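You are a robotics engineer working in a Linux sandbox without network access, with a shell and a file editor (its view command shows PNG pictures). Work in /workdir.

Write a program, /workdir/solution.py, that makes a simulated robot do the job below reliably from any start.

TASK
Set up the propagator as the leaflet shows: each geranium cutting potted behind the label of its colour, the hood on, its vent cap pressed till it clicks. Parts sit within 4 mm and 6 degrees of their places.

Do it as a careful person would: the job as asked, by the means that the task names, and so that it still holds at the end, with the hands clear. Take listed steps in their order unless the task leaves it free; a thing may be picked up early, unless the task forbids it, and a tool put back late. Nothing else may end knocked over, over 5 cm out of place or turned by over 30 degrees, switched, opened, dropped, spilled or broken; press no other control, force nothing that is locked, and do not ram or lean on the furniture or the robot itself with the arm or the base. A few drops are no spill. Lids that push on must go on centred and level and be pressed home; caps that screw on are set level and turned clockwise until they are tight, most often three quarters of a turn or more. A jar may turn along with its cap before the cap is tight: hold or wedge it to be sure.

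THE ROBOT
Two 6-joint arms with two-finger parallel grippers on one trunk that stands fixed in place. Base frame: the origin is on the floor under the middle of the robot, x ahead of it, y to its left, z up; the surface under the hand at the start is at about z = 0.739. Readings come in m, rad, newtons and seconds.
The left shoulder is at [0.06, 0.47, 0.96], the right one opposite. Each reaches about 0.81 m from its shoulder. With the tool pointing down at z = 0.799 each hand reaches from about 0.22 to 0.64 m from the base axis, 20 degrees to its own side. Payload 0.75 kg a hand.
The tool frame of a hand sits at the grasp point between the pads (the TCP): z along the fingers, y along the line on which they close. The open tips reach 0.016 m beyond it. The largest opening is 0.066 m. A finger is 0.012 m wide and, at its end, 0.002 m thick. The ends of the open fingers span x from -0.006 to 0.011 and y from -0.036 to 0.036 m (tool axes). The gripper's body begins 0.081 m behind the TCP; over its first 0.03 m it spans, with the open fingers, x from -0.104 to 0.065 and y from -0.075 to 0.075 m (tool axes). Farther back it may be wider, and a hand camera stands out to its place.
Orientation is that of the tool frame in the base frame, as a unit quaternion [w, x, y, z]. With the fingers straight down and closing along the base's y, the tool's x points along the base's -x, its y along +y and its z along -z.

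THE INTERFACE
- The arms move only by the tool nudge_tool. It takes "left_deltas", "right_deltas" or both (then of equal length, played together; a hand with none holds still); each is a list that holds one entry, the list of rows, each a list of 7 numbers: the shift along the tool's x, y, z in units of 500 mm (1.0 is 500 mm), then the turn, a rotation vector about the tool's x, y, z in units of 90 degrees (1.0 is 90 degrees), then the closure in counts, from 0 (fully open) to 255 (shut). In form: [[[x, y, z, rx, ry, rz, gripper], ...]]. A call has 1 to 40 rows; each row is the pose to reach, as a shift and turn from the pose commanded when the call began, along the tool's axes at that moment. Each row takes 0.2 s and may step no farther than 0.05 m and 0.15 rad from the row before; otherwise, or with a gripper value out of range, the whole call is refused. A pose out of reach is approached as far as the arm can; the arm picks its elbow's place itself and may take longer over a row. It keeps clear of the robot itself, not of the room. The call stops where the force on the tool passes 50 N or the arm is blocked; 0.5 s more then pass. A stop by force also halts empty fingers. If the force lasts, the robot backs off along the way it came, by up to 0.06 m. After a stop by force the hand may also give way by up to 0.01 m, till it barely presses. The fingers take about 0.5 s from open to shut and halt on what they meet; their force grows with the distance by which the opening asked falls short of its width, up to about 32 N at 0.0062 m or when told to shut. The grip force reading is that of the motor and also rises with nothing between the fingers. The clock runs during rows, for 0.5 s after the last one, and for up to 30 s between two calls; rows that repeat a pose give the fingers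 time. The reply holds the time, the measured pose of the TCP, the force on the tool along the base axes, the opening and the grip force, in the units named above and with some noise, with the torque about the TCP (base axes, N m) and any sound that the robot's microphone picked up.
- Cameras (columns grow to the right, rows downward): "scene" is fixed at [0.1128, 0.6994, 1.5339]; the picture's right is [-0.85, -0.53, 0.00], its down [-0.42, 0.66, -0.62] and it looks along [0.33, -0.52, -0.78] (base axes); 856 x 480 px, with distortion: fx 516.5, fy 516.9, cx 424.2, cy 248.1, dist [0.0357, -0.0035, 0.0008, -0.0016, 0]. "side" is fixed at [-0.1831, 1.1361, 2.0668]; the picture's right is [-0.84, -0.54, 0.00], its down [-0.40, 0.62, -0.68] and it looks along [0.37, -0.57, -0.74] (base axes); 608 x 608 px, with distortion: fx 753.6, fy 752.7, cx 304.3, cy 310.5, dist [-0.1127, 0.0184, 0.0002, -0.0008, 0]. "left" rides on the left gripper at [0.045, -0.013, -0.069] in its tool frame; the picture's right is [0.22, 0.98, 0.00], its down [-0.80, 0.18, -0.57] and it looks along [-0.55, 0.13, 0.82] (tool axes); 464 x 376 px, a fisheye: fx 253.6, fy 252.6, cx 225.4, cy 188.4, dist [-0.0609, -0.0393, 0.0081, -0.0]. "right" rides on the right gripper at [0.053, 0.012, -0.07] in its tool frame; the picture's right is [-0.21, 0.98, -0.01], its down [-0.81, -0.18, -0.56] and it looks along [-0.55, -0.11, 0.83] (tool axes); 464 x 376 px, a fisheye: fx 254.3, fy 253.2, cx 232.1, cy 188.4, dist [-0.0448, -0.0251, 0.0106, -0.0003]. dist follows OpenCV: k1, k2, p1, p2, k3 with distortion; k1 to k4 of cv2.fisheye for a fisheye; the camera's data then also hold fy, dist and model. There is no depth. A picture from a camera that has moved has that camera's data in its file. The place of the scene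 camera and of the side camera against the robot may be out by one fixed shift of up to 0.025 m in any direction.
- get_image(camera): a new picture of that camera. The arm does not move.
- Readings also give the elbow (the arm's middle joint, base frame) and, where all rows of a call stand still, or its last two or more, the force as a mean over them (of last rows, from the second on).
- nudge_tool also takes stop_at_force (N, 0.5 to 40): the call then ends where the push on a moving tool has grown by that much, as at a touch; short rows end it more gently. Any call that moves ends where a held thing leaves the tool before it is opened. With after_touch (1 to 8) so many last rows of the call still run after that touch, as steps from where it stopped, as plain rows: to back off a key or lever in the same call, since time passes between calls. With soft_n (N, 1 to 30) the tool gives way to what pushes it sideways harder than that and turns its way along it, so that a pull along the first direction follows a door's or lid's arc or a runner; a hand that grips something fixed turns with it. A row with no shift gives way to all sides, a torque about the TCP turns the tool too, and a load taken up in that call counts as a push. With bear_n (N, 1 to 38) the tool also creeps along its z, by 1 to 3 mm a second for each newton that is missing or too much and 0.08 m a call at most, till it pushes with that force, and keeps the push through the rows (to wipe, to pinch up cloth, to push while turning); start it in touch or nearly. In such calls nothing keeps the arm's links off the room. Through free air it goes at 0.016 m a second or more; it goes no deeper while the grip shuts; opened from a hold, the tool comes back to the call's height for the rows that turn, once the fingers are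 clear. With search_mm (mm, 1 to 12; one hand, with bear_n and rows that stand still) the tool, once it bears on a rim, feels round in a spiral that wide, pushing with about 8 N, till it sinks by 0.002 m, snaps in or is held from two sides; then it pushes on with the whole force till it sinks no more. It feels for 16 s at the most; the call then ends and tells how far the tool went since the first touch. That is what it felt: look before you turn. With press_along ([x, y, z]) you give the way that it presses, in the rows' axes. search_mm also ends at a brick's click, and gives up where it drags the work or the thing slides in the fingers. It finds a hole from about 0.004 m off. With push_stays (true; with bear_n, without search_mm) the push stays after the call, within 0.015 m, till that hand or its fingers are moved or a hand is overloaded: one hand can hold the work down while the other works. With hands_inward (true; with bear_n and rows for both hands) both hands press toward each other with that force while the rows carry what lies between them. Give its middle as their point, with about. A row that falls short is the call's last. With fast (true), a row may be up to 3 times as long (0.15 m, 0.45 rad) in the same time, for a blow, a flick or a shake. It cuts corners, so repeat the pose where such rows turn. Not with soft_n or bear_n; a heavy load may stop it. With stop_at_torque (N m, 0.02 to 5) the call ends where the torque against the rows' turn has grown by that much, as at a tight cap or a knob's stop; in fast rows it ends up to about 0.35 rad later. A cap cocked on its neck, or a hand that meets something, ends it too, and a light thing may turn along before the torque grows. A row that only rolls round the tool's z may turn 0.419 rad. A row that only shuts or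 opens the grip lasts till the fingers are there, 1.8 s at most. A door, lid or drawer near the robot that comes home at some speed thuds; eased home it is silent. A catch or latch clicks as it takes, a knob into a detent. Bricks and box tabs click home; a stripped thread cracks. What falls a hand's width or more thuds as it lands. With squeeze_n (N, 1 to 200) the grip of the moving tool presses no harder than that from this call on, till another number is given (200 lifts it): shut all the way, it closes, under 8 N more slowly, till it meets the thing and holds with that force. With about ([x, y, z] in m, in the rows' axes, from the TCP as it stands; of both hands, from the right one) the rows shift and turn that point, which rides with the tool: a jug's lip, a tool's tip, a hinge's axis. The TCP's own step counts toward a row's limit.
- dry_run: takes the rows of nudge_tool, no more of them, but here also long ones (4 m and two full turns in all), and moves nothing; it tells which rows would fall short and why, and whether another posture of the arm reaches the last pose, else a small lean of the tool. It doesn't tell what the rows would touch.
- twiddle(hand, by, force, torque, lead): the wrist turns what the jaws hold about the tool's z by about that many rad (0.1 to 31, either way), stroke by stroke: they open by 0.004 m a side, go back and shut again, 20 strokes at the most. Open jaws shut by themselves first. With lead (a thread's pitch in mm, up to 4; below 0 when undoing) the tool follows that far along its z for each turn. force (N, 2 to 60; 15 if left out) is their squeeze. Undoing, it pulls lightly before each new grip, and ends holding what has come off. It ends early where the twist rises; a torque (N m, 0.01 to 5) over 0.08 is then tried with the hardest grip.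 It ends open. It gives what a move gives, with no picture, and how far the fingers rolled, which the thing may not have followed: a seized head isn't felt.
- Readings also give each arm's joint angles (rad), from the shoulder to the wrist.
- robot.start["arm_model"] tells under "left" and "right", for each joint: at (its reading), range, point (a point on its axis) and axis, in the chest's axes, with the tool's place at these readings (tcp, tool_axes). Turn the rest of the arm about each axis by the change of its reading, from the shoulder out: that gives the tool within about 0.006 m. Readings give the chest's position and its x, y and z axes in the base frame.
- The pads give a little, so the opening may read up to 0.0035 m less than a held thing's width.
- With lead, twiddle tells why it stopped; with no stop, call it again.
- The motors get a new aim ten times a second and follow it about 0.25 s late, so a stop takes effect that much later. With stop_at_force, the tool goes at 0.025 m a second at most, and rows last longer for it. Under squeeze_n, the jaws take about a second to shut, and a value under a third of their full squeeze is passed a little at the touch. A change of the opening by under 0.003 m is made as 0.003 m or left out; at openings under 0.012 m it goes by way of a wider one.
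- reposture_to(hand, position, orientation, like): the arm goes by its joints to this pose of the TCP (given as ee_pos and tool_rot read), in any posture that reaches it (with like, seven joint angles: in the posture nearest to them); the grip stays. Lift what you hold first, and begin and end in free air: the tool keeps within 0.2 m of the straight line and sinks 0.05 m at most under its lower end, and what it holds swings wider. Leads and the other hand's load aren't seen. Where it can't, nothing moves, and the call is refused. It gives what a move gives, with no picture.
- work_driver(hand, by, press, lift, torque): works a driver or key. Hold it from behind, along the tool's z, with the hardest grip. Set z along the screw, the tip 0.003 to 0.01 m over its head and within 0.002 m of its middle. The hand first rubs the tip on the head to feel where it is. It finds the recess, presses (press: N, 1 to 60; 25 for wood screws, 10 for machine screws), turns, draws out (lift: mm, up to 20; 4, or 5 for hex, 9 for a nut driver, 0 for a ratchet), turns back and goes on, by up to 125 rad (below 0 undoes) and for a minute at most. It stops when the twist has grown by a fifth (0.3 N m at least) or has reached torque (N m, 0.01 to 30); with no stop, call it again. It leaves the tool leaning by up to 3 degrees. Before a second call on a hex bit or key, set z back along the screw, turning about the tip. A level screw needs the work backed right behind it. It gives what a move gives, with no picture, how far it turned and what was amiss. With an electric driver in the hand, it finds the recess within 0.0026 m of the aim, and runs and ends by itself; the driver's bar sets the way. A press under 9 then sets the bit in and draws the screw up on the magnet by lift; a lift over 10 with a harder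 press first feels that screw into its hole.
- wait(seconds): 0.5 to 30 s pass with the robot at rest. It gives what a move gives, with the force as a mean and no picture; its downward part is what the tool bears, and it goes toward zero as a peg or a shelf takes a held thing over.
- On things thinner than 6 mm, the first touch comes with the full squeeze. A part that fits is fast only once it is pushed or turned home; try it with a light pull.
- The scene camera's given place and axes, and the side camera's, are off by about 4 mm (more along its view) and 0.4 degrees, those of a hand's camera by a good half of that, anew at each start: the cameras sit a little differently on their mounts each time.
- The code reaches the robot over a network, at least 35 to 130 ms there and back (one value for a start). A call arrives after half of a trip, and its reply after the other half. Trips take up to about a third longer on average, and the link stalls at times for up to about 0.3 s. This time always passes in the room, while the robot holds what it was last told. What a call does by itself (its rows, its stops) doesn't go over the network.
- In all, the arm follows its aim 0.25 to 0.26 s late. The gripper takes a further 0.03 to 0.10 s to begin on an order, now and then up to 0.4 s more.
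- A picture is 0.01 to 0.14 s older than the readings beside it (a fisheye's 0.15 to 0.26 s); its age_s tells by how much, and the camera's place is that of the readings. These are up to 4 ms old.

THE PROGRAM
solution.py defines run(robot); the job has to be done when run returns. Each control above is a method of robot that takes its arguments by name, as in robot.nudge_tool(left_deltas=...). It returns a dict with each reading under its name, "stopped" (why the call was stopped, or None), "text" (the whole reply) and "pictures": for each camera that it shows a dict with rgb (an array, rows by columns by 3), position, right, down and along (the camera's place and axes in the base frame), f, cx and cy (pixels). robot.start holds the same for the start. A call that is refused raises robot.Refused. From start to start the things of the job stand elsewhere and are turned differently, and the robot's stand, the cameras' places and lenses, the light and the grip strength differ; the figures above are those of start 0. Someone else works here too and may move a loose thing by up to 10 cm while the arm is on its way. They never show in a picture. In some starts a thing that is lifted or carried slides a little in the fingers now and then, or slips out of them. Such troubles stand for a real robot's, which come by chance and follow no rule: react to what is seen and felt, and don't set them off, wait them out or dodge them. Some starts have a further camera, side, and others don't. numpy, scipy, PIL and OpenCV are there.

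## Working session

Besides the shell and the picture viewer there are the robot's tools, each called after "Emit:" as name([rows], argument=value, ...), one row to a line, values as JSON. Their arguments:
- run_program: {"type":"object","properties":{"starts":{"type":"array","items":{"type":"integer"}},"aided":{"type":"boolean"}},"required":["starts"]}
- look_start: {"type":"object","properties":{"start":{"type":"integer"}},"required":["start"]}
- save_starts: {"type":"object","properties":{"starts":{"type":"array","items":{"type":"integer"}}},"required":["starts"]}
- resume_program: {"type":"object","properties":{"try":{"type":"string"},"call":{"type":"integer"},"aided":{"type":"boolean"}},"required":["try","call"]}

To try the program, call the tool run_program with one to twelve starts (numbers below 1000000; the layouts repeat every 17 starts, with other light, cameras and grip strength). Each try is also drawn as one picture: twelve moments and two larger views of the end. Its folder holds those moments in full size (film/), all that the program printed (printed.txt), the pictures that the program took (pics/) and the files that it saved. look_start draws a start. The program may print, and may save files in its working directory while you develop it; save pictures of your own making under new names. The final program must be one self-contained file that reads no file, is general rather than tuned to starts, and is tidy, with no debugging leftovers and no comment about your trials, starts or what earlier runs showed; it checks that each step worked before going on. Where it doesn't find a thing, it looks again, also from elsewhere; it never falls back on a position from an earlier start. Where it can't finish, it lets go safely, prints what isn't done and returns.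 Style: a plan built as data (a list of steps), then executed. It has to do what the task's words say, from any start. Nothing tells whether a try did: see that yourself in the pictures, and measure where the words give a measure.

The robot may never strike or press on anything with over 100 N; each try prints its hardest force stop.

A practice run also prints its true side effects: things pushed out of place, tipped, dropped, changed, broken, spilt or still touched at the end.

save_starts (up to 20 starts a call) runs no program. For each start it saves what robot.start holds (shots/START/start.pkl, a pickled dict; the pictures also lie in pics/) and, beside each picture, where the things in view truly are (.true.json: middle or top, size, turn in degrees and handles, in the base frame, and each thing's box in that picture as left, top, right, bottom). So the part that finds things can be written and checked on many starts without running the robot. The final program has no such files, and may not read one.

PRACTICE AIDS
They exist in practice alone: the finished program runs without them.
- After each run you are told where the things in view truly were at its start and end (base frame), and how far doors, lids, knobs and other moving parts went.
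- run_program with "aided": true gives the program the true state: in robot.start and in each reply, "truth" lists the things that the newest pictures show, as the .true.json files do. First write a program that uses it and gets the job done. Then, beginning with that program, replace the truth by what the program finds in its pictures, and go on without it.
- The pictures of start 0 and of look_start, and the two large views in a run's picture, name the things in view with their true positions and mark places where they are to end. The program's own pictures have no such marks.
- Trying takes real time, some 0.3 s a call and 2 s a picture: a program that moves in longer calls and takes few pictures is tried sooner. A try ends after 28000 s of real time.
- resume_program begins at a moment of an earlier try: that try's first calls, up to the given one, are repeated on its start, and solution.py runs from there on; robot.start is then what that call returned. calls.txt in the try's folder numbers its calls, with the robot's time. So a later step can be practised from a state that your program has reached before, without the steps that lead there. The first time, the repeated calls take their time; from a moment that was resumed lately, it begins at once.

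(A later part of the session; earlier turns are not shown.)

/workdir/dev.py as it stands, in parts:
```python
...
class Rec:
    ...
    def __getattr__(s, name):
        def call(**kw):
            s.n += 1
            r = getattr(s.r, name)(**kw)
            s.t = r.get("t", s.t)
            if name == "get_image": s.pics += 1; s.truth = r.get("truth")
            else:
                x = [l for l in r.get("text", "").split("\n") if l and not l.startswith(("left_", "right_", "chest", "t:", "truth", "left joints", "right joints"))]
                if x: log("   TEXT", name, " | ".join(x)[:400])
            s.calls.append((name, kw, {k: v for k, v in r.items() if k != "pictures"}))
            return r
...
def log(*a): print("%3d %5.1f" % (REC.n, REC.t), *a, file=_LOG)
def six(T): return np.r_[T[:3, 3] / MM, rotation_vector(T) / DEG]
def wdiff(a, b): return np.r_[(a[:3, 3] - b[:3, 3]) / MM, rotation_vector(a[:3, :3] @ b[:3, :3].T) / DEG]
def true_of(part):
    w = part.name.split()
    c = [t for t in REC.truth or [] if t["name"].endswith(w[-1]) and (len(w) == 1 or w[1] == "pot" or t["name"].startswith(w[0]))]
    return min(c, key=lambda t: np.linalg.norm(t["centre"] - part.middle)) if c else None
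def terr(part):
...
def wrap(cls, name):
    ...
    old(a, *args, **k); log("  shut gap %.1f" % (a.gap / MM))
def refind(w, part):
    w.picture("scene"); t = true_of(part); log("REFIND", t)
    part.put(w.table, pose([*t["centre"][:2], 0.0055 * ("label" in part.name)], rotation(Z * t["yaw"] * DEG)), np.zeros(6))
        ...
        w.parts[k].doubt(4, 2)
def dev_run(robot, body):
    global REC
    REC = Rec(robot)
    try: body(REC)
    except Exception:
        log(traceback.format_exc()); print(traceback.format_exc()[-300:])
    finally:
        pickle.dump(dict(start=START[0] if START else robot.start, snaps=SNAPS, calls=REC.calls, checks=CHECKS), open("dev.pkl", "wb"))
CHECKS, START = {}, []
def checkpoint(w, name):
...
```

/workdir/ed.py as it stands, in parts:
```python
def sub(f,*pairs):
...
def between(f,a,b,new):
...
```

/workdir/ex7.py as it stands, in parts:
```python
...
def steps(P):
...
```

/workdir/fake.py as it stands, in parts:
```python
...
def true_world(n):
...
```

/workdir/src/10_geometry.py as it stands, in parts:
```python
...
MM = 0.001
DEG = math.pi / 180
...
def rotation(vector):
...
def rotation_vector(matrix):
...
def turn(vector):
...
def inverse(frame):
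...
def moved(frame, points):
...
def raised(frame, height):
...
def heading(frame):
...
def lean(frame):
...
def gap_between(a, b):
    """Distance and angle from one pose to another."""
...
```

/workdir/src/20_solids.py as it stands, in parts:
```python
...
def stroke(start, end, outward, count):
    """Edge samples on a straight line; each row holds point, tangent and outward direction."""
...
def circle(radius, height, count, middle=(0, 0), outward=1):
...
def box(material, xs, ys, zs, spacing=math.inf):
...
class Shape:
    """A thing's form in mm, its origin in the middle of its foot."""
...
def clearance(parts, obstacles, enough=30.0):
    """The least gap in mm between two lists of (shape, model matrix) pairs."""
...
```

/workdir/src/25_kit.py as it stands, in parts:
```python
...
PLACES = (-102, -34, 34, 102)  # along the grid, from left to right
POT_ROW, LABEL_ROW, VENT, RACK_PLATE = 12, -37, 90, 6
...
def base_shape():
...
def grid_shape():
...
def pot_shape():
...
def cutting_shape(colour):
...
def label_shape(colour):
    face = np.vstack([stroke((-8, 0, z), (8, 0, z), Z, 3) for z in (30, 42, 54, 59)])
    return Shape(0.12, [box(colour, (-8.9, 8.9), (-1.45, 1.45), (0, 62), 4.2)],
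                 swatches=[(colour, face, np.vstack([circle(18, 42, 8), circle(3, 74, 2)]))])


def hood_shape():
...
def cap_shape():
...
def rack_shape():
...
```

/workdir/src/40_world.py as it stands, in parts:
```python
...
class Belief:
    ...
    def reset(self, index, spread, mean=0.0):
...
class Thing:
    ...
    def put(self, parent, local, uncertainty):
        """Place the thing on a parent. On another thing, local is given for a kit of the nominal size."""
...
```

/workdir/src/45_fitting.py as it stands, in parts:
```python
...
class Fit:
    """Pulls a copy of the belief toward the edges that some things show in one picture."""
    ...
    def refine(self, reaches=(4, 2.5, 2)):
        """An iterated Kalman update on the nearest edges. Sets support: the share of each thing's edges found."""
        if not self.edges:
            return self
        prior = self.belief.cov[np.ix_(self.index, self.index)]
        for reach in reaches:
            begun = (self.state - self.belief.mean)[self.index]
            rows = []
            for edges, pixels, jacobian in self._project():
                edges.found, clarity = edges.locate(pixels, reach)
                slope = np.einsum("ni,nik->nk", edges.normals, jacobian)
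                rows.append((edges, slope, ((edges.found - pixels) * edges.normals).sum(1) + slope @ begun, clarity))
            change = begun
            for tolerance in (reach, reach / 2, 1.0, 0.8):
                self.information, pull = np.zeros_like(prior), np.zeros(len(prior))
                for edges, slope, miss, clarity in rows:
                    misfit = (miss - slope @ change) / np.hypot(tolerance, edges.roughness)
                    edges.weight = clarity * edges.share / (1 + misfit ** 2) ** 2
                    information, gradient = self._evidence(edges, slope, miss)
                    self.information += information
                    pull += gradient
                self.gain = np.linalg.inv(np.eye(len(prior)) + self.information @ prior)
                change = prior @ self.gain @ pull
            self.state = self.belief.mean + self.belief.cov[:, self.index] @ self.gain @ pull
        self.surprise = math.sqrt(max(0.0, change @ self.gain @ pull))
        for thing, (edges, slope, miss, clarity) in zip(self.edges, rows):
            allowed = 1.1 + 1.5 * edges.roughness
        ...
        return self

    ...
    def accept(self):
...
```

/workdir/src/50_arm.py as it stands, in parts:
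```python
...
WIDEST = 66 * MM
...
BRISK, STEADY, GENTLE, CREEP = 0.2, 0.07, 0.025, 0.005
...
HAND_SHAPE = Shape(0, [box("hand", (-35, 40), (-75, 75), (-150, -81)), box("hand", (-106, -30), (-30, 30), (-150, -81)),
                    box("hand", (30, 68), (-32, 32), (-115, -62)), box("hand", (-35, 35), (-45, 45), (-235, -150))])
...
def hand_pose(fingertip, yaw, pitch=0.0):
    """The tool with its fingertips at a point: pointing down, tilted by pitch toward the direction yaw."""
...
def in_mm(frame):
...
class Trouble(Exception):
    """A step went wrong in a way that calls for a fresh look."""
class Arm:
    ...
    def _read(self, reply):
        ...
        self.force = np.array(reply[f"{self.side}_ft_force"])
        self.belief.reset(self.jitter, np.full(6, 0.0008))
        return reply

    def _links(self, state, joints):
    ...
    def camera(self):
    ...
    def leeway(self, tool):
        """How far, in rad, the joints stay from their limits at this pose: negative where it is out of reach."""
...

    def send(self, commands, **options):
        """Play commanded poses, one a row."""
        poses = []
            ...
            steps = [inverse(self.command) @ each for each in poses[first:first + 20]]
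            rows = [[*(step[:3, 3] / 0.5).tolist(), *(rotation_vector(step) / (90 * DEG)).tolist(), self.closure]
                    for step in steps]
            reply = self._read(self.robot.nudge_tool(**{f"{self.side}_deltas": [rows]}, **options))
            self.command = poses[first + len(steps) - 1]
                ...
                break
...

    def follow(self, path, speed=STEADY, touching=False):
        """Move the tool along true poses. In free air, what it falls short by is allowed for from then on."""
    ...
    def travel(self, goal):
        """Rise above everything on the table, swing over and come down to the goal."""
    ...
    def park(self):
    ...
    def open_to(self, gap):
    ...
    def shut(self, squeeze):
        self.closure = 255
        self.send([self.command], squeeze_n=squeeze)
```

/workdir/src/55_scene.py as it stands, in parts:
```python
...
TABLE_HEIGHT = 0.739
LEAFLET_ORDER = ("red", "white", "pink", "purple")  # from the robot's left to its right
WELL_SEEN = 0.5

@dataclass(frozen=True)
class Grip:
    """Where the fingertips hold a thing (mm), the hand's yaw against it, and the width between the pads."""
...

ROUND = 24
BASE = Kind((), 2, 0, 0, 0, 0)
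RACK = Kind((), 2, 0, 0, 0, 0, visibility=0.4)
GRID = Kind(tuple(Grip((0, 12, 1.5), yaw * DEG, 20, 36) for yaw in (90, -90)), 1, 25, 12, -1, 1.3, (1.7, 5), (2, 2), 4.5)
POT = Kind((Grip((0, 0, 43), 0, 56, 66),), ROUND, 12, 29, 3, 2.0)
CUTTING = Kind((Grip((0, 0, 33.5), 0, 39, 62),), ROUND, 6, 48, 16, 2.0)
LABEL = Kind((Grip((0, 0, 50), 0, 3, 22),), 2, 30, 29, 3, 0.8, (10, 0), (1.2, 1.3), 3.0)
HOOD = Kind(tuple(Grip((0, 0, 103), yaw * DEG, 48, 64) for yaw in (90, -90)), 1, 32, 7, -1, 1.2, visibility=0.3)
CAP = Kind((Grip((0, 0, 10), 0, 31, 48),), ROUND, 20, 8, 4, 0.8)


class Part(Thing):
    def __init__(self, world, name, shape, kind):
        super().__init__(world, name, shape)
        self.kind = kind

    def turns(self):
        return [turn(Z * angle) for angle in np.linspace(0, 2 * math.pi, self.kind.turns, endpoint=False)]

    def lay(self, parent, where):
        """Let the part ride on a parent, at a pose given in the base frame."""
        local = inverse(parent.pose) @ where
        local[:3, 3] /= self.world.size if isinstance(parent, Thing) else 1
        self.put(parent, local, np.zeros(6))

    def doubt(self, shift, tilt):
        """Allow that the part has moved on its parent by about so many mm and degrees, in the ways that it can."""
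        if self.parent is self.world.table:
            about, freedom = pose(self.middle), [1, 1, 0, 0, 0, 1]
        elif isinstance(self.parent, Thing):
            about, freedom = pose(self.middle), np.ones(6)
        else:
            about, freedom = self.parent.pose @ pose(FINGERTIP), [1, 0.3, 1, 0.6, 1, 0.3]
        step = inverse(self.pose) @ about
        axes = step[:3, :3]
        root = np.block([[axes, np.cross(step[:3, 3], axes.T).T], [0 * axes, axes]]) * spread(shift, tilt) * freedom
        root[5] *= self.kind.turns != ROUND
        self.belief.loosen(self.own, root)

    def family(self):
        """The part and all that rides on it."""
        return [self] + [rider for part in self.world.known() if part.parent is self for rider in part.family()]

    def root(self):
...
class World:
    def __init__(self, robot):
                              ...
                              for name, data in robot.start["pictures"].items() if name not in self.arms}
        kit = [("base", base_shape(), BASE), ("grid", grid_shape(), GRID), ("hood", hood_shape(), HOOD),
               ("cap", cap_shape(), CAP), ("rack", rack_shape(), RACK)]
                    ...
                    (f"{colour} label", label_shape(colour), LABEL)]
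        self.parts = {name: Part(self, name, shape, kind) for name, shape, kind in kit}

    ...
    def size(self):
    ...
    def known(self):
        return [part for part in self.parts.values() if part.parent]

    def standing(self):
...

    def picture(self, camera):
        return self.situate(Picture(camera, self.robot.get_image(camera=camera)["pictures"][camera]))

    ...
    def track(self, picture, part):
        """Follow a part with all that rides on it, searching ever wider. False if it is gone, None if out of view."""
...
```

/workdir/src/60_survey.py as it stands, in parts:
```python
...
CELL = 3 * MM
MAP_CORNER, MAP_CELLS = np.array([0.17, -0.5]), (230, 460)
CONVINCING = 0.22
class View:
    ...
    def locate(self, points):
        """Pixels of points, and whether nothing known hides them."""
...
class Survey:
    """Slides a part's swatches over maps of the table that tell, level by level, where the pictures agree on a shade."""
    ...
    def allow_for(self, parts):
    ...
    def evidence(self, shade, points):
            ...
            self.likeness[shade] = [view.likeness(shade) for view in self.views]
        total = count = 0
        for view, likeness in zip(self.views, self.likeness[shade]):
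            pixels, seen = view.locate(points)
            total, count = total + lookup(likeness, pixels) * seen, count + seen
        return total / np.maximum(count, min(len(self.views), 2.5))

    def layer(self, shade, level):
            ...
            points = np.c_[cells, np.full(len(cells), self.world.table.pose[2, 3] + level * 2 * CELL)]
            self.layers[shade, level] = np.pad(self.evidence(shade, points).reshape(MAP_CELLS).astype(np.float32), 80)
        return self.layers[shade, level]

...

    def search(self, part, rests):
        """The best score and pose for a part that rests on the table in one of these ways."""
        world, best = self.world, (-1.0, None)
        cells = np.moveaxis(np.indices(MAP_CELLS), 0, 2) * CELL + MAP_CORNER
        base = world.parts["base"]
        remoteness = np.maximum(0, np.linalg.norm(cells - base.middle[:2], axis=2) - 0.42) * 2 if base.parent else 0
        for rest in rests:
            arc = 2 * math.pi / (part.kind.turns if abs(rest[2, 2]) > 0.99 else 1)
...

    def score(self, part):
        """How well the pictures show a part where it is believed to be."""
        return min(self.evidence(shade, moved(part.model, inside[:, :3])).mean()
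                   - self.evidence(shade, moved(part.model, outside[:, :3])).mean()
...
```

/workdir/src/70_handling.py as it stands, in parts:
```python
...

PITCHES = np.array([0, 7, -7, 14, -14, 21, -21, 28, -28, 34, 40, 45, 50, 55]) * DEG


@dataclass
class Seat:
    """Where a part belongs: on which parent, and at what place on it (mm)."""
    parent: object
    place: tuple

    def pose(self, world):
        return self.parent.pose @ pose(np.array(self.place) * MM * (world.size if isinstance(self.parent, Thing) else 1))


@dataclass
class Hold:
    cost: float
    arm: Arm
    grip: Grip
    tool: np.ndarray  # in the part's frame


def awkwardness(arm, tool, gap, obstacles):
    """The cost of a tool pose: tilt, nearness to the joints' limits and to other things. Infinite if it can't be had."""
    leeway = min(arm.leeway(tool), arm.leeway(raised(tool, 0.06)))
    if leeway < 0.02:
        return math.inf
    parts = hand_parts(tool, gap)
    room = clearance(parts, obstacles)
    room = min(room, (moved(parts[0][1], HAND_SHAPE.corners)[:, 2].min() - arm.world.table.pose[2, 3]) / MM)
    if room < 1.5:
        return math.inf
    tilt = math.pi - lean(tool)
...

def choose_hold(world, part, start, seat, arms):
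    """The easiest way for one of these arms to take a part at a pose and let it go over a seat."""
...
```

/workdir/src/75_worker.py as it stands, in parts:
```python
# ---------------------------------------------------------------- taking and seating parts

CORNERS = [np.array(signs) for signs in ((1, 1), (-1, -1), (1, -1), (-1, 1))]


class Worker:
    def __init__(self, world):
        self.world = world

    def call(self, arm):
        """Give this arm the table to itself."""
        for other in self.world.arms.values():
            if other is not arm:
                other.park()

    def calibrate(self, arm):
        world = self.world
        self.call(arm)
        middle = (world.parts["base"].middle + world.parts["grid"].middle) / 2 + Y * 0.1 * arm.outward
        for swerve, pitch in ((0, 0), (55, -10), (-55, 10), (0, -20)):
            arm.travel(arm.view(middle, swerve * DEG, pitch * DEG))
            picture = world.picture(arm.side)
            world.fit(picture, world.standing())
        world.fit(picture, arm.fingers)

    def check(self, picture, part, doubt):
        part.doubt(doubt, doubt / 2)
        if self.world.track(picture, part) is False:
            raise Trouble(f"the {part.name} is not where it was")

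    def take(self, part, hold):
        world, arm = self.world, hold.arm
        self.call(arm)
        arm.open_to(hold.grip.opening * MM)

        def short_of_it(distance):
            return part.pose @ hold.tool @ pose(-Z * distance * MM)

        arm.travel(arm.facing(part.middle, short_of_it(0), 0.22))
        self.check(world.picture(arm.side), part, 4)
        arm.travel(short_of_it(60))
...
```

```bash
cd /workdir && python3 - <<'E'
from ed import *
sub('src/25_kit.py','''    return Shape(0.12, [box(colour, (-8.9, 8.9), (-1.45, 1.45), (0, 62), 4.2)],
                 swatches=[(colour, face, np.vstack([circle(18, 42, 8), circle(3, 74, 2)]))])
''','''    return Shape(0.12, [box(colour, (-8.9, 8.9), (-1.45, 1.45), (0, 62), 4.2)],
                 swatches=[(colour, face, stroke((x, 0, 25), (x, 0, 80), Z, 5)) for x in (-18, 18)])
''')
between('src/55_scene.py','@dataclass(frozen=True)\nclass Grip','class Part(','''ROUND = 24


@dataclass(frozen=True)
class Grip:
    """Where the fingertips hold a thing (mm), the hand's yaw against it (degrees), and gaps between the pads (mm)."""
    point: tuple
    yaw: float
    width: float
    opening: float
    parting: float
    drawback: float = 0.0


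@dataclass(frozen=True)
class Kind:
    """How a kind of part is handled. Heights are mm above its seat."""
    turns: int  # how many turns about its upright axis leave it the same
    grips: tuple = ()
    squeeze: float = 0.0
    entry: float = 0.0  # where it can first touch what takes it
    release: float = 0.0
    play: float = 2.0  # how far off it may be at the entry
    cant: tuple = (0, 0)  # degrees by which one corner leads, along and across
    sweep: tuple = (0, 0)  # mm that this corner enters short of its place and is then slid past it
    bite: float = 4.0  # how deep the corner is in while it slides
    visibility: float = WELL_SEEN  # the least share of its edges that a picture shows
    tumbles: tuple = ()  # tilts in which it comes to rest when it falls over


BASE = Kind(2)
RACK = Kind(2, visibility=0.4)
GRID = Kind(1, tuple(Grip((0, POT_ROW, 1.5), yaw, 20, 36, 30) for yaw in (90, -90)), squeeze=25,
            entry=12, release=0, play=1.5, cant=(1.7, 5), sweep=(2, 2), bite=4.5)
POT = Kind(ROUND, (Grip((0, 0, 43), 0, 56, 66, 64),), squeeze=12, entry=29, release=2, tumbles=(78, 180))
CUTTING = Kind(ROUND, (Grip((0, 0, 32), 0, 38, 62, 58),), squeeze=6, entry=48, release=18, visibility=0.4, tumbles=(83,))
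LABEL = Kind(2, (Grip((0, 0, 50), 0, 3, 22, 14), Grip((0, 0, 48), 90, 18, 34, 26, drawback=30)), squeeze=30,
             entry=28, release=2, play=0.9, cant=(10, 0), sweep=(1.2, 0.7), bite=3, visibility=0.4, tumbles=(90,))
HOOD = Kind(1, tuple(Grip((0, 0, 103), yaw, 48, 64, 60) for yaw in (90, -90)), squeeze=32,
            entry=7, release=0, play=1.8, cant=(1.2, 3), sweep=(2.5, 2.5), bite=3.5, visibility=0.3)
CAP = Kind(ROUND, (Grip((0, 0, 11), 0, 31, 48, 42),), squeeze=20, entry=8, release=3, play=0.8, bite=2, tumbles=(46, 180))


''')
sub('src/55_scene.py','''    def lay(self''','''    def rest(self, tilt=0, height=0):
        """The part's pose, at the nominal size, when it rests with that tilt on a level so many mm over the table."""
        tilted = turn(X * tilt * DEG)
        corners = self.shape.solids[0].corners if self.kind is CUTTING else self.shape.corners
        return raised(tilted, (height - moved(tilted, corners)[:, 2].min()) * MM)

    def lay(self''','''[1, 1, 0, 0, 0, 1]''','''[1, 1, 0.3 * (self.kind is LABEL), 0, 0, 1]''')
sub('src/50_arm.py','''    def send(self, commands, **options):
        """Play commanded poses, one a row."""''','''    def send(self, commands, closing=0, **options):
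        """Play commanded poses, one a row, while the fingers close by so many counts a row."""''',
'''            rows = [[*(step[:3, 3] / 0.5).tolist(), *(rotation_vector(step) / (90 * DEG)).tolist(), self.closure]
                    for step in steps]
''','''            rows = []
            for step in steps:
                self.closure = min(255, self.closure + closing)
                rows.append([*(step[:3, 3] / 0.5).tolist(), *(rotation_vector(step) / (90 * DEG)).tolist(), self.closure])
''','''        self.closure = 255
        self.send([self.command], squeeze_n=squeeze)
''','''        self.send([self.command] * ((255 - self.closure) // 15 + 3), closing=15, squeeze_n=squeeze)

    def bear_down(self, force):
        """Push straight down on what the fingertips touch. Gives the robot's report."""
        reply = self.send([self.command] * 12, bear_n=force, press_along=(-self.tool.pose[2, :3]).tolist())
        self.command_known = False
        return reply["text"]
''')
sub('src/60_survey.py','''        total = count = 0
        for view, likeness in zip(self.views, self.likeness[shade]):
            pixels, seen = view.locate(points)
''','''        total = count = 0
        for view, likeness in zip(self.views, self.likeness[shade]):
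            pixels, seen = view.locate(points)
            seen &= points[:, 2] > self.world.table.pose[2, 3] - CELL
''','''        return total / np.maximum(count, min(len(self.views), 2.5))''','''        return total / np.maximum(count, min(len(self.views), 2.5)), count > 0''',
'self.evidence(shade, points).reshape','self.evidence(shade, points)[0].reshape',
'''    def search(self, part, rests):
        """The best score and pose for a part that rests on the table in one of these ways."""''','''    def search(self, part, rests, near, radius):
        """The best score and pose for a part that rests in one of these ways, likely within a radius of a point."""''',
'''        base = world.parts["base"]
        remoteness = np.maximum(0, np.linalg.norm(cells - base.middle[:2], axis=2) - 0.42) * 2 if base.parent else 0
''','''        remoteness = np.maximum(0, np.linalg.norm(cells - near[:2], axis=2) - radius) * 2
''')
between('src/60_survey.py','        return min(self.evidence(shade, moved',None,'''        scores = []
        for shade, *samples in part.shape.swatches:
            (inside, seen), (outside, _) = (self.evidence(shade, moved(part.model, each[:, :3])) for each in samples)
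            scores += [inside[seen].mean() - outside.mean()] if seen.any() else []
        return min(scores, default=0.0)


''')
open('src/65_lookout.py','w').write('''AHEAD = np.array([0.5, 0.15, TABLE_HEIGHT])
# Where each hand's camera is aimed, from the base's middle (m), with the hand's swerve and pitch (degrees).
OUTLOOKS = {
    "right": [(-0.07, -0.1, 0, 0), (-0.05, -0.2, 55, -10), (0.05, -0.2, -55, 10), (0.1, -0.2, 0, 15)],
    "left": [(-0.07, 0.1, 0, 0), (0.12, 0, 0, 15), (0.05, 0.15, -55, 10), (-0.02, 0.2, 55, -10), (0.08, 0.3, 0, -10),
             (0.06, 0.28, -65, -15)],
}


class Lookout:
    """Finds the parts, at first and whenever one is not where it was thought to be."""

    def __init__(self, world):
        self.world = world
        self.tabletop = None

    def fixed_pictures(self):
        for arm in self.world.arms.values():
            arm.park()
        return [self.world.picture(camera) for camera in sorted(self.world.fixed_cameras)]

    def picture_of(self, arm, point, swerve, pitch, distance=0.3):
        self.world.make_room(arm)
        arm.travel(arm.view(point, swerve * DEG, pitch * DEG, distance))
        return self.world.picture(arm.side)

    def first_survey(self):
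        """Calibrate all cameras on the large parts, then find the rest in all pictures together."""
        world, parts = self.world, self.world.parts
        pictures = self.fixed_pictures()
        for picture in pictures:
            self.register(picture)
        for side, outlooks in OUTLOOKS.items():
            for x, y, swerve, pitch in outlooks:
                middle = parts["base"].middle if parts["base"].parent else AHEAD
                pictures.append(self.picture_of(world.arms[side], middle + [x, y, 0], swerve, pitch))
                self.register(pictures[-1])
            world.fit(pictures[-1], world.arms[side].fingers)
        self.find(pictures, [part for part in parts.values() if not part.parent])
        feet = [moved(part.model, part.shape.corners)[:, :2] for part in world.known()]
        self.tabletop = ConvexHull(np.vstack(feet)).equations if feet else None

    def register(self, picture):
        """Fit a picture to the known parts, and take up further landmarks that it shows beyond doubt."""
        world = self.world
        known = world.known()
        if known and (world.fit(picture, known, WELL_SEEN) or 0) < WELL_SEEN:
            return
        for part in world.parts.values():
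            if part.kind in (BASE, GRID, POT) and not part.parent:
                score, place = Survey(world, [picture], world.known()).search(part, [part.rest()], *self.whereabouts(part))
                part.lay(world.table, place)
                part.doubt(5, 3)
                fit = Fit(world, picture, [part]).search()
                part.doubt(40, 15)
                if score > CONVINCING and fit.refine().support.get(part, 0) > 0.65:
                    fit.accept()
                else:
                    part.parent = None

    def whereabouts(self, part):
        """A point and a radius within which a part is to be expected."""
        parts = self.world.parts
        if part.last_seen is not None:
            return part.last_seen, 0.2
        if part.kind is LABEL and parts["rack"].parent:
            return parts["rack"].middle, 0.11
        return (parts["base"].middle, 0.42) if parts["base"].parent else (AHEAD, 0.5)

    def find(self, pictures, parts, fallen=False):
        world = self.world
        survey = Survey(world, pictures, world.standing())
        for part in parts:
            levels = [RACK_PLATE * (part.kind is LABEL)] + [0, 36] * fallen
            rests = [part.rest(tilt, level) for tilt in (0, *part.kind.tumbles * fallen) for level in set(levels)]
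            score, place = survey.search(part, rests, *self.whereabouts(part))
            if score > CONVINCING:
                self.adopt(pictures, part, place)
                survey.allow_for([part])

    def adopt(self, pictures, part, place):
        """Take a part to be near a pose, and let its edges in the pictures tell more closely."""
        world, rack = self.world, self.world.parts["rack"]
        if part.kind is LABEL and lean(place) < 0.1 and rack.parent and np.linalg.norm(place[:3, 3] - rack.middle) < 0.1:
            place[:3, :3] = rack.pose[:3, :3]
        if part.kind in (BASE, HOOD) and place[1, 0] > 0:
            place = place @ turn(Z * math.pi)
        part.lay(world.table, place)
        part.doubt(4, 6)
        for picture in sorted(pictures, key=lambda each: np.linalg.norm(each.camera.pose[:3, 3] - part.middle))[:4]:
            for arm in world.arms.values():
                arm.forget_jitter()
            world.fit(picture, part.family(), part.kind.visibility)

    def find_again(self):
        """Look for the parts whose places aren't known, from more and more sides."""
        world = self.world
        pictures = self.fixed_pictures()
        for part in world.parts.values():
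            for offset in ((0, 0, 0), (-0.1, 0.12, 0), (0.05, -0.15, 0)):
                if part.parent or part.kind is RACK:
                    break
                point = self.whereabouts(part)[0] + offset
                point[2] = world.table.pose[2, 3] + 0.03
                free = [arm for arm in world.arms.values() if not arm.held]
                arm = min(free, key=lambda each: np.linalg.norm(each.shoulder[:3, 3] - point))
                pictures += [self.picture_of(arm, point, swerve, pitch) for swerve, pitch in ((-60, -5), (0, -20), (60, -5))]
                self.find(pictures, [part], fallen=bool(part.kind.tumbles))


''')
sub('src/50_arm.py','''        self.belief.reset(self.jitter, np.full(6, 0.0008))
        return reply
''','''        self.forget_jitter()
        return reply

    def forget_jitter(self):
        self.belief.reset(self.jitter, np.full(6, 0.0008))
''')
sub('src/55_scene.py','''        self.kind = kind
''','''        self.kind = kind
        self.last_seen = None

    def lose(self):
        self.last_seen, self.parent = self.middle, None
''','if part.parent]','if part.root().parent]','for part in self.world.known() if part.parent is self','for part in self.world.parts.values() if part.parent is self',
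'''    def picture(self, camera):''','''    def make_room(self, arm):
        for other in self.arms.values():
            if other is not arm:
                other.park()

    def picture(self, camera):''')
between('src/55_scene.py','        kit = [("base"','        self.parts =','''        colours = sorted(LEAFLET_ORDER, key="white".__eq__)
        kit = [("base", base_shape(), BASE), ("grid", grid_shape(), GRID),
               *((f"{colour} pot", pot_shape(), POT) for colour in colours),
               ("hood", hood_shape(), HOOD), ("rack", rack_shape(), RACK), ("cap", cap_shape(), CAP),
               *((f"{colour} cutting", cutting_shape(colour), CUTTING) for colour in colours),
               *((f"{colour} label", label_shape(colour), LABEL) for colour in colours)]
''')
between('src/70_handling.py','PITCHES','def awkwardness','''PITCHES = np.array([0, 7, -7, 14, -14, 21, -21, 28, -28, 34, 40, 45, 50, 55]) * DEG
TURNING_PITCHES = np.array([90, -90, 45, -45, 35, -35, 55, -55, 70, -70, 110, -110, 130, -130, 20, -20, 180]) * DEG
DETOUR = 12.0


@dataclass
class Seat:
    """Where a part is to go: on which parent, and at what pose on it in a kit of the nominal size."""
    parent: object
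    local: np.ndarray

    def pose(self, world):
        scale = world.size if isinstance(self.parent, Part) else 1
        return self.parent.pose @ pose(self.local[:3, 3] * scale, self.local[:3, :3])


@dataclass
class Hold:
    cost: float
    arm: Arm = None
    grip: Grip = None
    tool: np.ndarray = None  # in the part's frame
    seat: Seat = None


''')
sub('src/70_handling.py','''    room = min(room, (moved(parts[0][1], HAND_SHAPE.corners)[:, 2].min() - arm.world.table.pose[2, 3]) / MM)
    if room < 1.5:
''','''    body, *fingers = ((moved(model, shape.corners)[:, 2].min() - arm.world.table.pose[2, 3]) / MM for shape, model in parts)
    room = min(room, body)
    if room < 1.5 or min(fingers) < -3:
''')
between('src/70_handling.py','def choose_hold',None,'''def choose_hold(world, part, start, seat, bound=math.inf):
    """The easiest way to take a part at a pose and let it go at a seat, if there is one that costs less than a bound."""
    around_start, around_goal = world.obstacles(part, part.parent), world.obstacles(part, seat.parent)
    goal = raised(seat.pose(world), part.kind.release * MM * isinstance(seat.parent, Part))
    pitches = PITCHES if max(lean(start), lean(goal)) < 0.3 else TURNING_PITCHES
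    best = Hold(bound)
    for grip, pitch, arm in itertools.product(part.kind.grips, pitches, world.arms.values()):
        if grip.drawback + 2 * (pitch / 0.4) ** 2 * (pitches is PITCHES) >= best.cost:
            continue
        plain = hand_pose(np.array(grip.point) * MM * world.size, grip.yaw * DEG, pitch)
        tools = [each @ plain for each in part.turns()]
        leaving = grip.drawback + min(awkwardness(arm, goal @ tool, grip.parting * MM, around_goal) for tool in tools)
        for tool in tools if leaving < best.cost else ():
            cost = leaving + awkwardness(arm, start @ tool, grip.opening * MM, around_start)
            if cost < best.cost:
                best = Hold(cost, arm, grip, tool, seat)
    return best


def stopovers(world, part, tabletop):
    """A few free places on the table where a part can be put down to be taken anew."""
    shoulders = np.array([arm.shoulder[:2, 3] for arm in world.arms.values()])
    spots = np.indices(np.array(MAP_CELLS) // 7).reshape(2, -1).T * 7 * CELL + MAP_CORNER
    spots = spots[(spots @ tabletop[:, :2].T + tabletop[:, 2]).max(1) < -0.04]
    reaches = np.linalg.norm(spots[:, None] - shoulders, axis=2)
    rests = [turn(Z * heading(part.pose)) @ part.rest()] * (part.kind is not LABEL)
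    if lean(part.pose) > 0.3 and part.kind.tumbles:
        rests += [turn(Z * yaw * DEG) @ part.rest(part.kind.tumbles[0]) for yaw in range(0, 360, 60)]
    obstacles = world.obstacles(part)
    for rest, remoteness in itertools.product(rests, (reaches.max(1), abs(reaches.min(1) - 0.4))):
        seats = (Seat(world.table, pose([*spot, rest[2, 3] * world.size], rest[:3, :3])) for spot in spots[remoteness.argsort()])
        for room in (25, 60):
            yield from itertools.islice((seat for seat in seats if clearance(
                [(part.shape, in_mm(seat.pose(world)))], obstacles, room) >= room), 1)


def choose_route(world, part, seat, tabletop):
    """The hold with which a part starts for its seat: directly, or toward a stopover if that is much easier."""
    best = choose_hold(world, part, part.pose, seat)
    bound = best.cost - DETOUR
    for stop in stopovers(world, part, tabletop) if bound > 4 else ():
        first = choose_hold(world, part, part.pose, stop, bound)
        if first.arm:
            second = choose_hold(world, part, stop.pose(world), seat, bound - first.cost)
            if second.arm:
                best, bound = first, first.cost + second.cost
    return best


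''')
open('src/75_worker.py','w').write('''# ---------------------------------------------------------------- taking and seating parts

CORNERS = [np.array(signs) for signs in ((1, 1), (-1, -1), (1, -1), (-1, 1))]
PRESSES = (12, 20, 27, 33, 38)


class Worker:
    def __init__(self, world):
        self.world = world
        self.lookout = Lookout(world)
        self.hold = None
        self.clicked = False

    def check(self, picture, part, doubt):
        part.doubt(doubt, doubt / 2)
        if self.world.track(picture, part) is False:
            part.lose()
            raise Trouble(f"the {part.name} is not where it was")

    def take(self, part, hold):
        world, arm = self.world, hold.arm

        def short_of_it(distance):
            return part.pose @ hold.tool @ pose(-Z * distance * MM)

        world.make_room(arm)
        arm.open_to(hold.grip.opening * MM)
        planned = part.pose
        arm.travel(arm.facing(part.middle, short_of_it(0), 0.22))
        self.check(world.picture(arm.side), part, 4)
        if gap_between(planned, part.pose)[0] > 0.015:
            return
        arm.travel(short_of_it(60))
        self.check(world.picture(arm.side), part, 1)
        arm.follow([short_of_it(22)])
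        self.check(world.picture(arm.side), part, 1)
        for distance in (9, 0):
            arm.follow([short_of_it(distance)], GENTLE)
        arm.shut(part.kind.squeeze)
        if not -5 < arm.gap / MM - hold.grip.width * world.size < 3 or arm.gap < 0.7 * MM:
            part.lose()
            raise Trouble(f"the fingers missed the {part.name}")
        shortfall = (inverse(arm.tool.pose) @ short_of_it(0))[:3, 3] * [1, 0, 1]
        self.hold, arm.held = hold, part
        part.put(arm.tool, pose(shortfall) @ inverse(hold.tool), np.zeros(6))
        arm.follow([raised(arm.tool.pose, 0.04)], GENTLE)
        self.watch(3)

    def watch(self, doubt, target=None):
        """Look at the held part, and at what is to take it."""
        arm = self.hold.arm
        picture = self.world.picture(arm.side)
        if target:
            self.check(picture, target.root(), 2 * doubt)
        if arm.held.kind is not CUTTING:
            arm.held.doubt(doubt / 2, doubt)
            self.world.track(picture, arm.held)

    def tool_for(self, goal):
        arm = self.hold.arm
        return goal @ inverse(arm.held.pose) @ arm.tool.pose

    def insert(self, facing):
        """Lower the held part into its seat, one corner ahead, and slide that corner home. True if it went in."""
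        world, arm, seat = self.world, self.hold.arm, self.hold.seat
        part, kind = arm.held, arm.held.kind
        foot = part.shape.corners[part.shape.corners[:, 2] < 1] * MM * world.size

        def goal(corner, height, along=0.0, across=0.0, canted=0.0):
            pivot = np.r_[corner * foot[:, :2].max(0), 0]
            cant = np.cross(Z, np.r_[corner * kind.cant, 0]) * DEG * canted
            place = np.r_[corner * kind.sweep * (along, across), height] * MM * world.size
            return seat.pose(world) @ pose(place + pivot, rotation(cant)) @ pose(-pivot) @ facing

        def move(speed, *stages):
            """Gives how far the foot's highest corner stays above the last stage."""
            goals = [goal(leading, *stage) for stage in stages]
            arm.follow([pose(trim) @ self.tool_for(each) for each in goals], speed, touching=True)
            return (moved(part.pose, foot) - moved(goals[-1], foot))[:, 2].max()

        leading = max(CORNERS, key=lambda corner: arm.leeway(self.tool_for(goal(corner, kind.entry, 0, 0, 1))))
        hover, trim = (kind.entry + 4, -1, -1, 1), np.zeros(3)
        for gain in (0.7, 0.5, 0.4):
            move(GENTLE, (kind.entry + 18, -1, -1, 1), hover)
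            if kind.play < 1:
                self.watch(0.1, seat.parent)
            miss = (part.pose - goal(leading, *hover))[:3, 3]
            trim -= gain * miss
            if np.abs(miss @ seat.pose(world)[:3, :2]).max() < kind.play * MM:
                break
        level = kind.entry - kind.bite
        if any(kind.sweep):
            move(CREEP, (level, -1, -1, 1), (level, -1, 1, 1), (level, 1, 1, 1), (level - 1, 0.7, 0.7, 0))
        heights = np.linspace(level, kind.release, math.ceil((level - kind.release) / 7) + 1)[1:]
        return all(move(GENTLE, (height,)) < 4.5 * MM for height in heights)

    def deliver(self):
        world, hold = self.world, self.hold
        arm, part, seat = hold.arm, hold.arm.held, hold.seat
        obstacles = world.obstacles(part, seat.parent)
        facing = min(part.turns() if lean(seat.local) < 0.3 else [np.eye(4)], key=lambda each: awkwardness(
            arm, self.tool_for(raised(seat.pose(world), part.kind.release * MM) @ each), hold.grip.parting * MM, obstacles))

        def above(height):
            return self.tool_for(raised(seat.pose(world), height * MM) @ facing)

        world.make_room(arm)
        if seat.parent is world.table:
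            arm.travel(above(25))
            self.watch(1)
            for height in (8, -1):
                arm.follow([above(height)], GENTLE, touching=height < 0)
        else:
            arm.travel(above(part.kind.entry + 35))
            for _ in range(6):
                self.watch(1.5, seat.parent)
                if self.insert(facing):
                    break
                arm.follow([raised(arm.tool.pose, 0.02), above(part.kind.entry + 35)])
            else:
                raise Trouble(f"the {part.name} doesn't go into its place")
        arm.open_to(hold.grip.parting * MM)
        part.lay(seat.parent, seat.pose(world) @ facing)
        self.hold = arm.held = None
        arm.follow([raised(arm.tool.pose @ pose(-Z * 0.04), 0.04)])
        arm.open_to(WIDEST)
        part.doubt(3, 3)
        self.check(world.picture(arm.side), part.root(), 2)

    def is_seated(self, part, seat):
        if part.parent is not seat.parent or not part.root().parent:
            return False
        off = inverse(seat.pose(self.world)) @ part.pose
        return np.linalg.norm(off[:3, 3]) < 4 * MM and lean(off) < 6 * DEG

    def seat(self, part, seat):
        if not self.hold:
            hold = choose_route(self.world, part, seat, self.lookout.tabletop)
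            if not hold.arm:
                part.lose()
                raise Trouble(f"no hand can get at the {part.name}")
            self.take(part, hold)
        if self.hold:
            self.deliver()

    def is_pressed(self, part, seat):
        return self.clicked

    def press(self, part, seat):
        """Press on the middle of a part with the shut fingertips, harder and harder until it clicks."""
        world = self.world

        def over(height, yaw, pitch):
            return hand_pose(moved(part.model, Z * part.shape.corners[:, 2].max()) + Z * height * MM, yaw, pitch)

        obstacles = world.obstacles(part)
        arm, *attitude = min(itertools.product(world.arms.values(), np.arange(0, 360, 15) * DEG, PITCHES),
                             key=lambda way: awkwardness(way[0], over(0, *way[1:]), 0, obstacles))
        world.make_room(arm)
        arm.open_to(WIDEST)
        arm.travel(over(40, *attitude))
        part.doubt(1, 2)
        self.check(world.picture(arm.side), part.root(), 1)
        arm.shut(32)
        for height in (15, 3):
            arm.follow([over(height, *attitude)], GENTLE)
        self.clicked = any("click" in arm.bear_down(force) for force in PRESSES)
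        arm.send([raised(arm.command, height) for height in (0.01, 0.02, 0.04, 0.06, 0.08)])
        arm.open_to(WIDEST)
        part.doubt(3, 3)
        self.check(world.picture(arm.side), part.root(), 3)

    def recover(self):
        """Free the hands of what they no longer hold, and look for what has gone astray."""
        if self.hold and self.hold.arm.gap / MM < max(0.7, self.hold.grip.width - 15):
            self.hold.arm.held.lose()
            self.hold.arm.held = self.hold = None
        for arm in self.world.arms.values():
            if not arm.held:
                arm.open_to(WIDEST)
        self.lookout.find_again()


''')
open('src/80_plan.py','w').write('''# ---------------------------------------------------------------- the job

ATTEMPTS = 6


@dataclass(frozen=True)
class Step:
    action: str
    part: str
    parent: str
    place: tuple  # mm on the parent


def make_plan(world):
    """The leaflet's steps. Labels in the rack's groove come last: a jolt to the rack would topple the others."""
    row = list(zip(LEAFLET_ORDER, PLACES))
    rack = world.parts["rack"]

    def grooved(entry):
        label = world.parts[f"{entry[0]} label"]
        return bool(rack.parent and label.parent and abs((inverse(rack.pose) @ label.pose)[1, 3]) < 6 * MM)

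    return [
        Step("seat", "grid", "base", (0, 0, 28)),
        *(Step("seat", f"{colour} pot", "grid", (x, POT_ROW, -20)) for colour, x in row[::-1]),
        *(Step("seat", f"{colour} cutting", f"{colour} pot", (0, 0, 4.5)) for colour, _ in row),
        *(Step("seat", f"{colour} label", "grid", (x, LABEL_ROW, -20)) for colour, x in sorted(row[::-1], key=grooved)),
        Step("seat", "hood", "base", (0, 0, 40)),
        Step("seat", "cap", "hood", (VENT, 0, 90)),
        Step("press", "cap", "hood", (VENT, 0, 88)),
    ]


def carry_out(worker, step):
    """Work at a step until it is seen to be done. False if that doesn't come about."""
    parts = worker.world.parts
    act, is_done = {"seat": (worker.seat, worker.is_seated), "press": (worker.press, worker.is_pressed)}[step.action]
    job = parts[step.part], Seat(parts[step.parent], pose(np.array(step.place) * MM))
    troubled = False
    for _ in range(ATTEMPTS):
        try:
            if troubled or not (job[0].parent and job[1].parent.root().parent):
                worker.recover()
            if job[0].parent and job[1].parent.root().parent and not is_done(*job):
                act(*job)
            if is_done(*job):
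                return True
            troubled = False
        except Trouble as trouble:
            print(f"{step.action} {step.part}: {trouble}")
            troubled = True
    return False


def run(robot):
    world = World(robot)
    worker = Worker(world)
    worker.lookout.first_survey()
    plan = make_plan(world)
    left_over = list(itertools.dropwhile(lambda step: carry_out(worker, step), plan))
    for arm in world.arms.values():
        arm.park()
    print("Not done: " + ", ".join(f"{step.action} {step.part}" for step in left_over) if left_over else "Done.")
''')
between('dev.py','def refind','def dev_run','''@wrap(Survey, "search")
def _(old, s, part, rests, *a):
    t = time.process_time(); sc, T = old(s, part, rests, *a); m = moved(T, part.shape.middle * MM * s.world.size); c = true_of(part, m)
    log("search", part.name, "%.2f" % sc, "views", len(s.views), T[:3, 3] / MM, "tilt %.0f" % (lean(T) / DEG), c and "err%s/%s" % ((m - c["centre"]) / MM, c["tilt"]), "%.0fs" % (time.process_time() - t)); return sc, T
@wrap(Worker, "insert")
def _(old, k, *a):
    ok = old(k, *a); p = k.hold.arm.held; log("INSERT", p.name, ok, six(inverse(k.hold.seat.pose(k.world)) @ p.pose)[:3]); return ok
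@wrap(Worker, "is_seated")
def _(old, k, p, seat):
    ok = old(k, p, seat)
    if p.parent is seat.parent and p.root().parent: log("SEAT", p.name, ok, six(inverse(seat.pose(k.world)) @ p.pose)[:3], "%.0f" % (lean(p.pose) / DEG), terr(p))
    return ok
@wrap(Arm, "bear_down")
def _(old, a, f):
    b = a.tool.pose; x = old(a, f); log("BEAR", f, wdiff(a.tool.pose, b), a.force); return x
_route, _carry, _run = choose_route, carry_out, run
def choose_route(w, p, *a):
    t = time.process_time(); h = _route(w, p, *a); log("ROUTE", p.name, "%.1f" % h.cost, h.arm and (h.arm.side, round(180 - lean(h.tool) / DEG), h.grip.width, h.seat.parent is w.table and h.seat.local[:3, 3] / MM), "%.0fs" % (time.process_time() - t)); return h
def carry_out(k, step):
    checkpoint(k.world, step.action[0] + " " + step.part); CHECKS["tabletop"] = k.lookout.tabletop; return _carry(k, step)
def print(*a): log("PRINT", *a)
''')
sub('dev.py','def true_of(part):','def true_of(part, m=None):','t["centre"] - part.middle','t["centre"] - (part.middle if m is None else m)',
'print(traceback.format_exc()[-300:])','__import__("builtins").print(traceback.format_exc()[-200:])',
'''s.pics += 1; s.truth = r.get("truth")''','''s.pics += 1; s.truth = (r.get("truth") or []) + [t for t in s.truth or [] if "clay" in t["name"] and not any(np.linalg.norm(np.subtract(u["centre"], t["centre"])) < .03 for u in r.get("truth") or []) or t["name"] not in [u["name"] for u in r.get("truth") or []]]''')
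open('ex8.py','w').write('def run(robot): dev_run(robot, _run)\n')
E
cat > t4.py <<'E'
from fake import *
for n in sys.argv[1:]:
    w=true_world(n); P=w.parts; t=time.time(); o=[]
    top=ConvexHull(np.vstack([moved(p.model,p.shape.corners)[:,:2] for p in w.known()])).equations
    for st in make_plan(w)[:-1]:
        p=P[st.part]; s=Seat(P[st.parent],pose(np.array(st.place)*MM)); x=''
        for leg in range(3) if p.parent else ():
            h=choose_route(w,p,s,top)
            x+='%s%d/%.0f'%(h.arm.side[0],round(180-lean(h.tool)/DEG),h.cost) if h.arm else '--'
            if not h.arm or h.seat is s: break
            p.lay(w.table,h.seat.pose(w)); x+='>'
        o.append(x or '??'); p.lay(s.parent,s.pose(w))
    print(n,o[0],'|',*o[1:5],'|',*o[5:9],'|',*o[9:13],'|',*o[13:],'%.0fs'%(time.time()-t),flush=True)
E
(python3 t4.py {0..8} > /tmp/a.txt 2>&1 & python3 t4.py {9..16} > /tmp/b.txt 2>&1; wait); cat /tmp/a.txt /tmp/b.txt
```

```text
0 l14/1 | l21/3 l14/2 l7/1 l0/0 | l28/7 l21/3 l40/11 r45/14 | l34/21 l34/21 l34/21 l40/19 | l50/17 r45/14 4s
1 l14/1 | l21/4 l14/1 l7/1 l0/0 | l21/14 l40/15 l14/3 r34/7 | l34/15 l34/16 l34/15 l45/12 | l55/21 r40/9 5s
2 l21/3 | l28/6 l21/4 l14/2 l14/1 | r7/1>l14/1 r40/9 r28/4 r14/1 | l28/35 l14/32 l34/40 l45/13 | l50/16 r21/2 6s
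3 l14/2 | l28/5 l21/2 l14/1 l0/0 | r7/4>l14/1 r14/1>l14/1 l40/12 r34/8 | l34/17 l34/16 l34/18 l40/13 | l45/13 r40/9 9s
4 l0/0 | l7/0 l0/0 l0/0 l0/0 | l14/1 l0/0 l28/7 l7/1 | l34/15 l34/17 l34/15 l45/12 | l28/4 l34/13 3s
5 l0/0 | l7/0 l0/0 l0/0 l0/0 | l21/2 l0/0 l14/1 l28/5 | l28/34 l34/26 l34/24 l40/24 | l28/4 -- 5s
6 l0/0 | l7/0 l0/0 l0/0 l0/0 | l21/3 l7/0 l28/5 l28/4 | l34/15 l34/15 l34/15 l50/13 | l28/7 l40/11 3s
7 l14/1 | l21/3 l14/2 l7/1 l7/1 | l28/5 l28/5 l14/2 l45/13 | l34/23 l34/29 l34/23 l40/16 | l40/9 r50/14 3s
8 l21/2 | l28/5 l21/3 l14/1 l7/1 | l14/5 l14/2 r14/1>l14/4 r45/12 | l34/19 l34/18 l34/17 l40/13 | l40/11 r45/12 5s
9 l7/0 | l14/1 l7/1 l0/0 l0/0 | l14/2 r21/3>l14/2 l7/1 l14/3 | l34/19 l34/17 l34/16 l40/13 | l28/5 r40/10>l14/1 8s
10 l21/3 | l34/6 l28/4 l21/2 l14/2 | r21/3>l21/2 l34/7 l40/12 r40/10 | l34/22 l34/19 l34/17 l40/14 | l50/21 r40/12 6s
11 l0/0 | l7/0 l0/0 l0/0 l0/0 | l0/0 l28/4 l21/3 l14/3 | l40/20 l7/31 l7/31 l40/16 | l21/2 l28/12 3s
12 l0/0 | l0/0 l0/0 l0/0 l0/0 | l7/1 l21/3 l0/0 l34/6 | l40/16 l34/18 l34/18 l40/13 | l21/3 l34/9 3s
13 l21/3 | l28/6 l21/3 l14/1 l7/1 | r21/2>l14/2 r28/5>l14/2 l40/11 r40/10 | l34/17 l34/15 l34/17 l45/12 | l50/17 r45/13 9s
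14 l28/5 | l40/9 l28/6 l21/3 l21/2 | r14/1>l21/2 l34/8 r45/12 r34/6 | l34/26 l34/18 l34/19 l40/13 | -- r34/7 6s
15 l21/3 | l34/6 l21/3 l14/1 l7/0 | r14/1>l7/0 r50/15 l21/7 r28/5 | l34/18 l34/17 l34/17 l40/13 | l40/12 r40/8 5s
16 l0/0 | l7/0 l0/0 l0/0 l0/0 | l14/2 l40/9 l0/0 l21/2 | l34/20 l34/16 l34/19 l50/14 | l21/2 -- 5s
```

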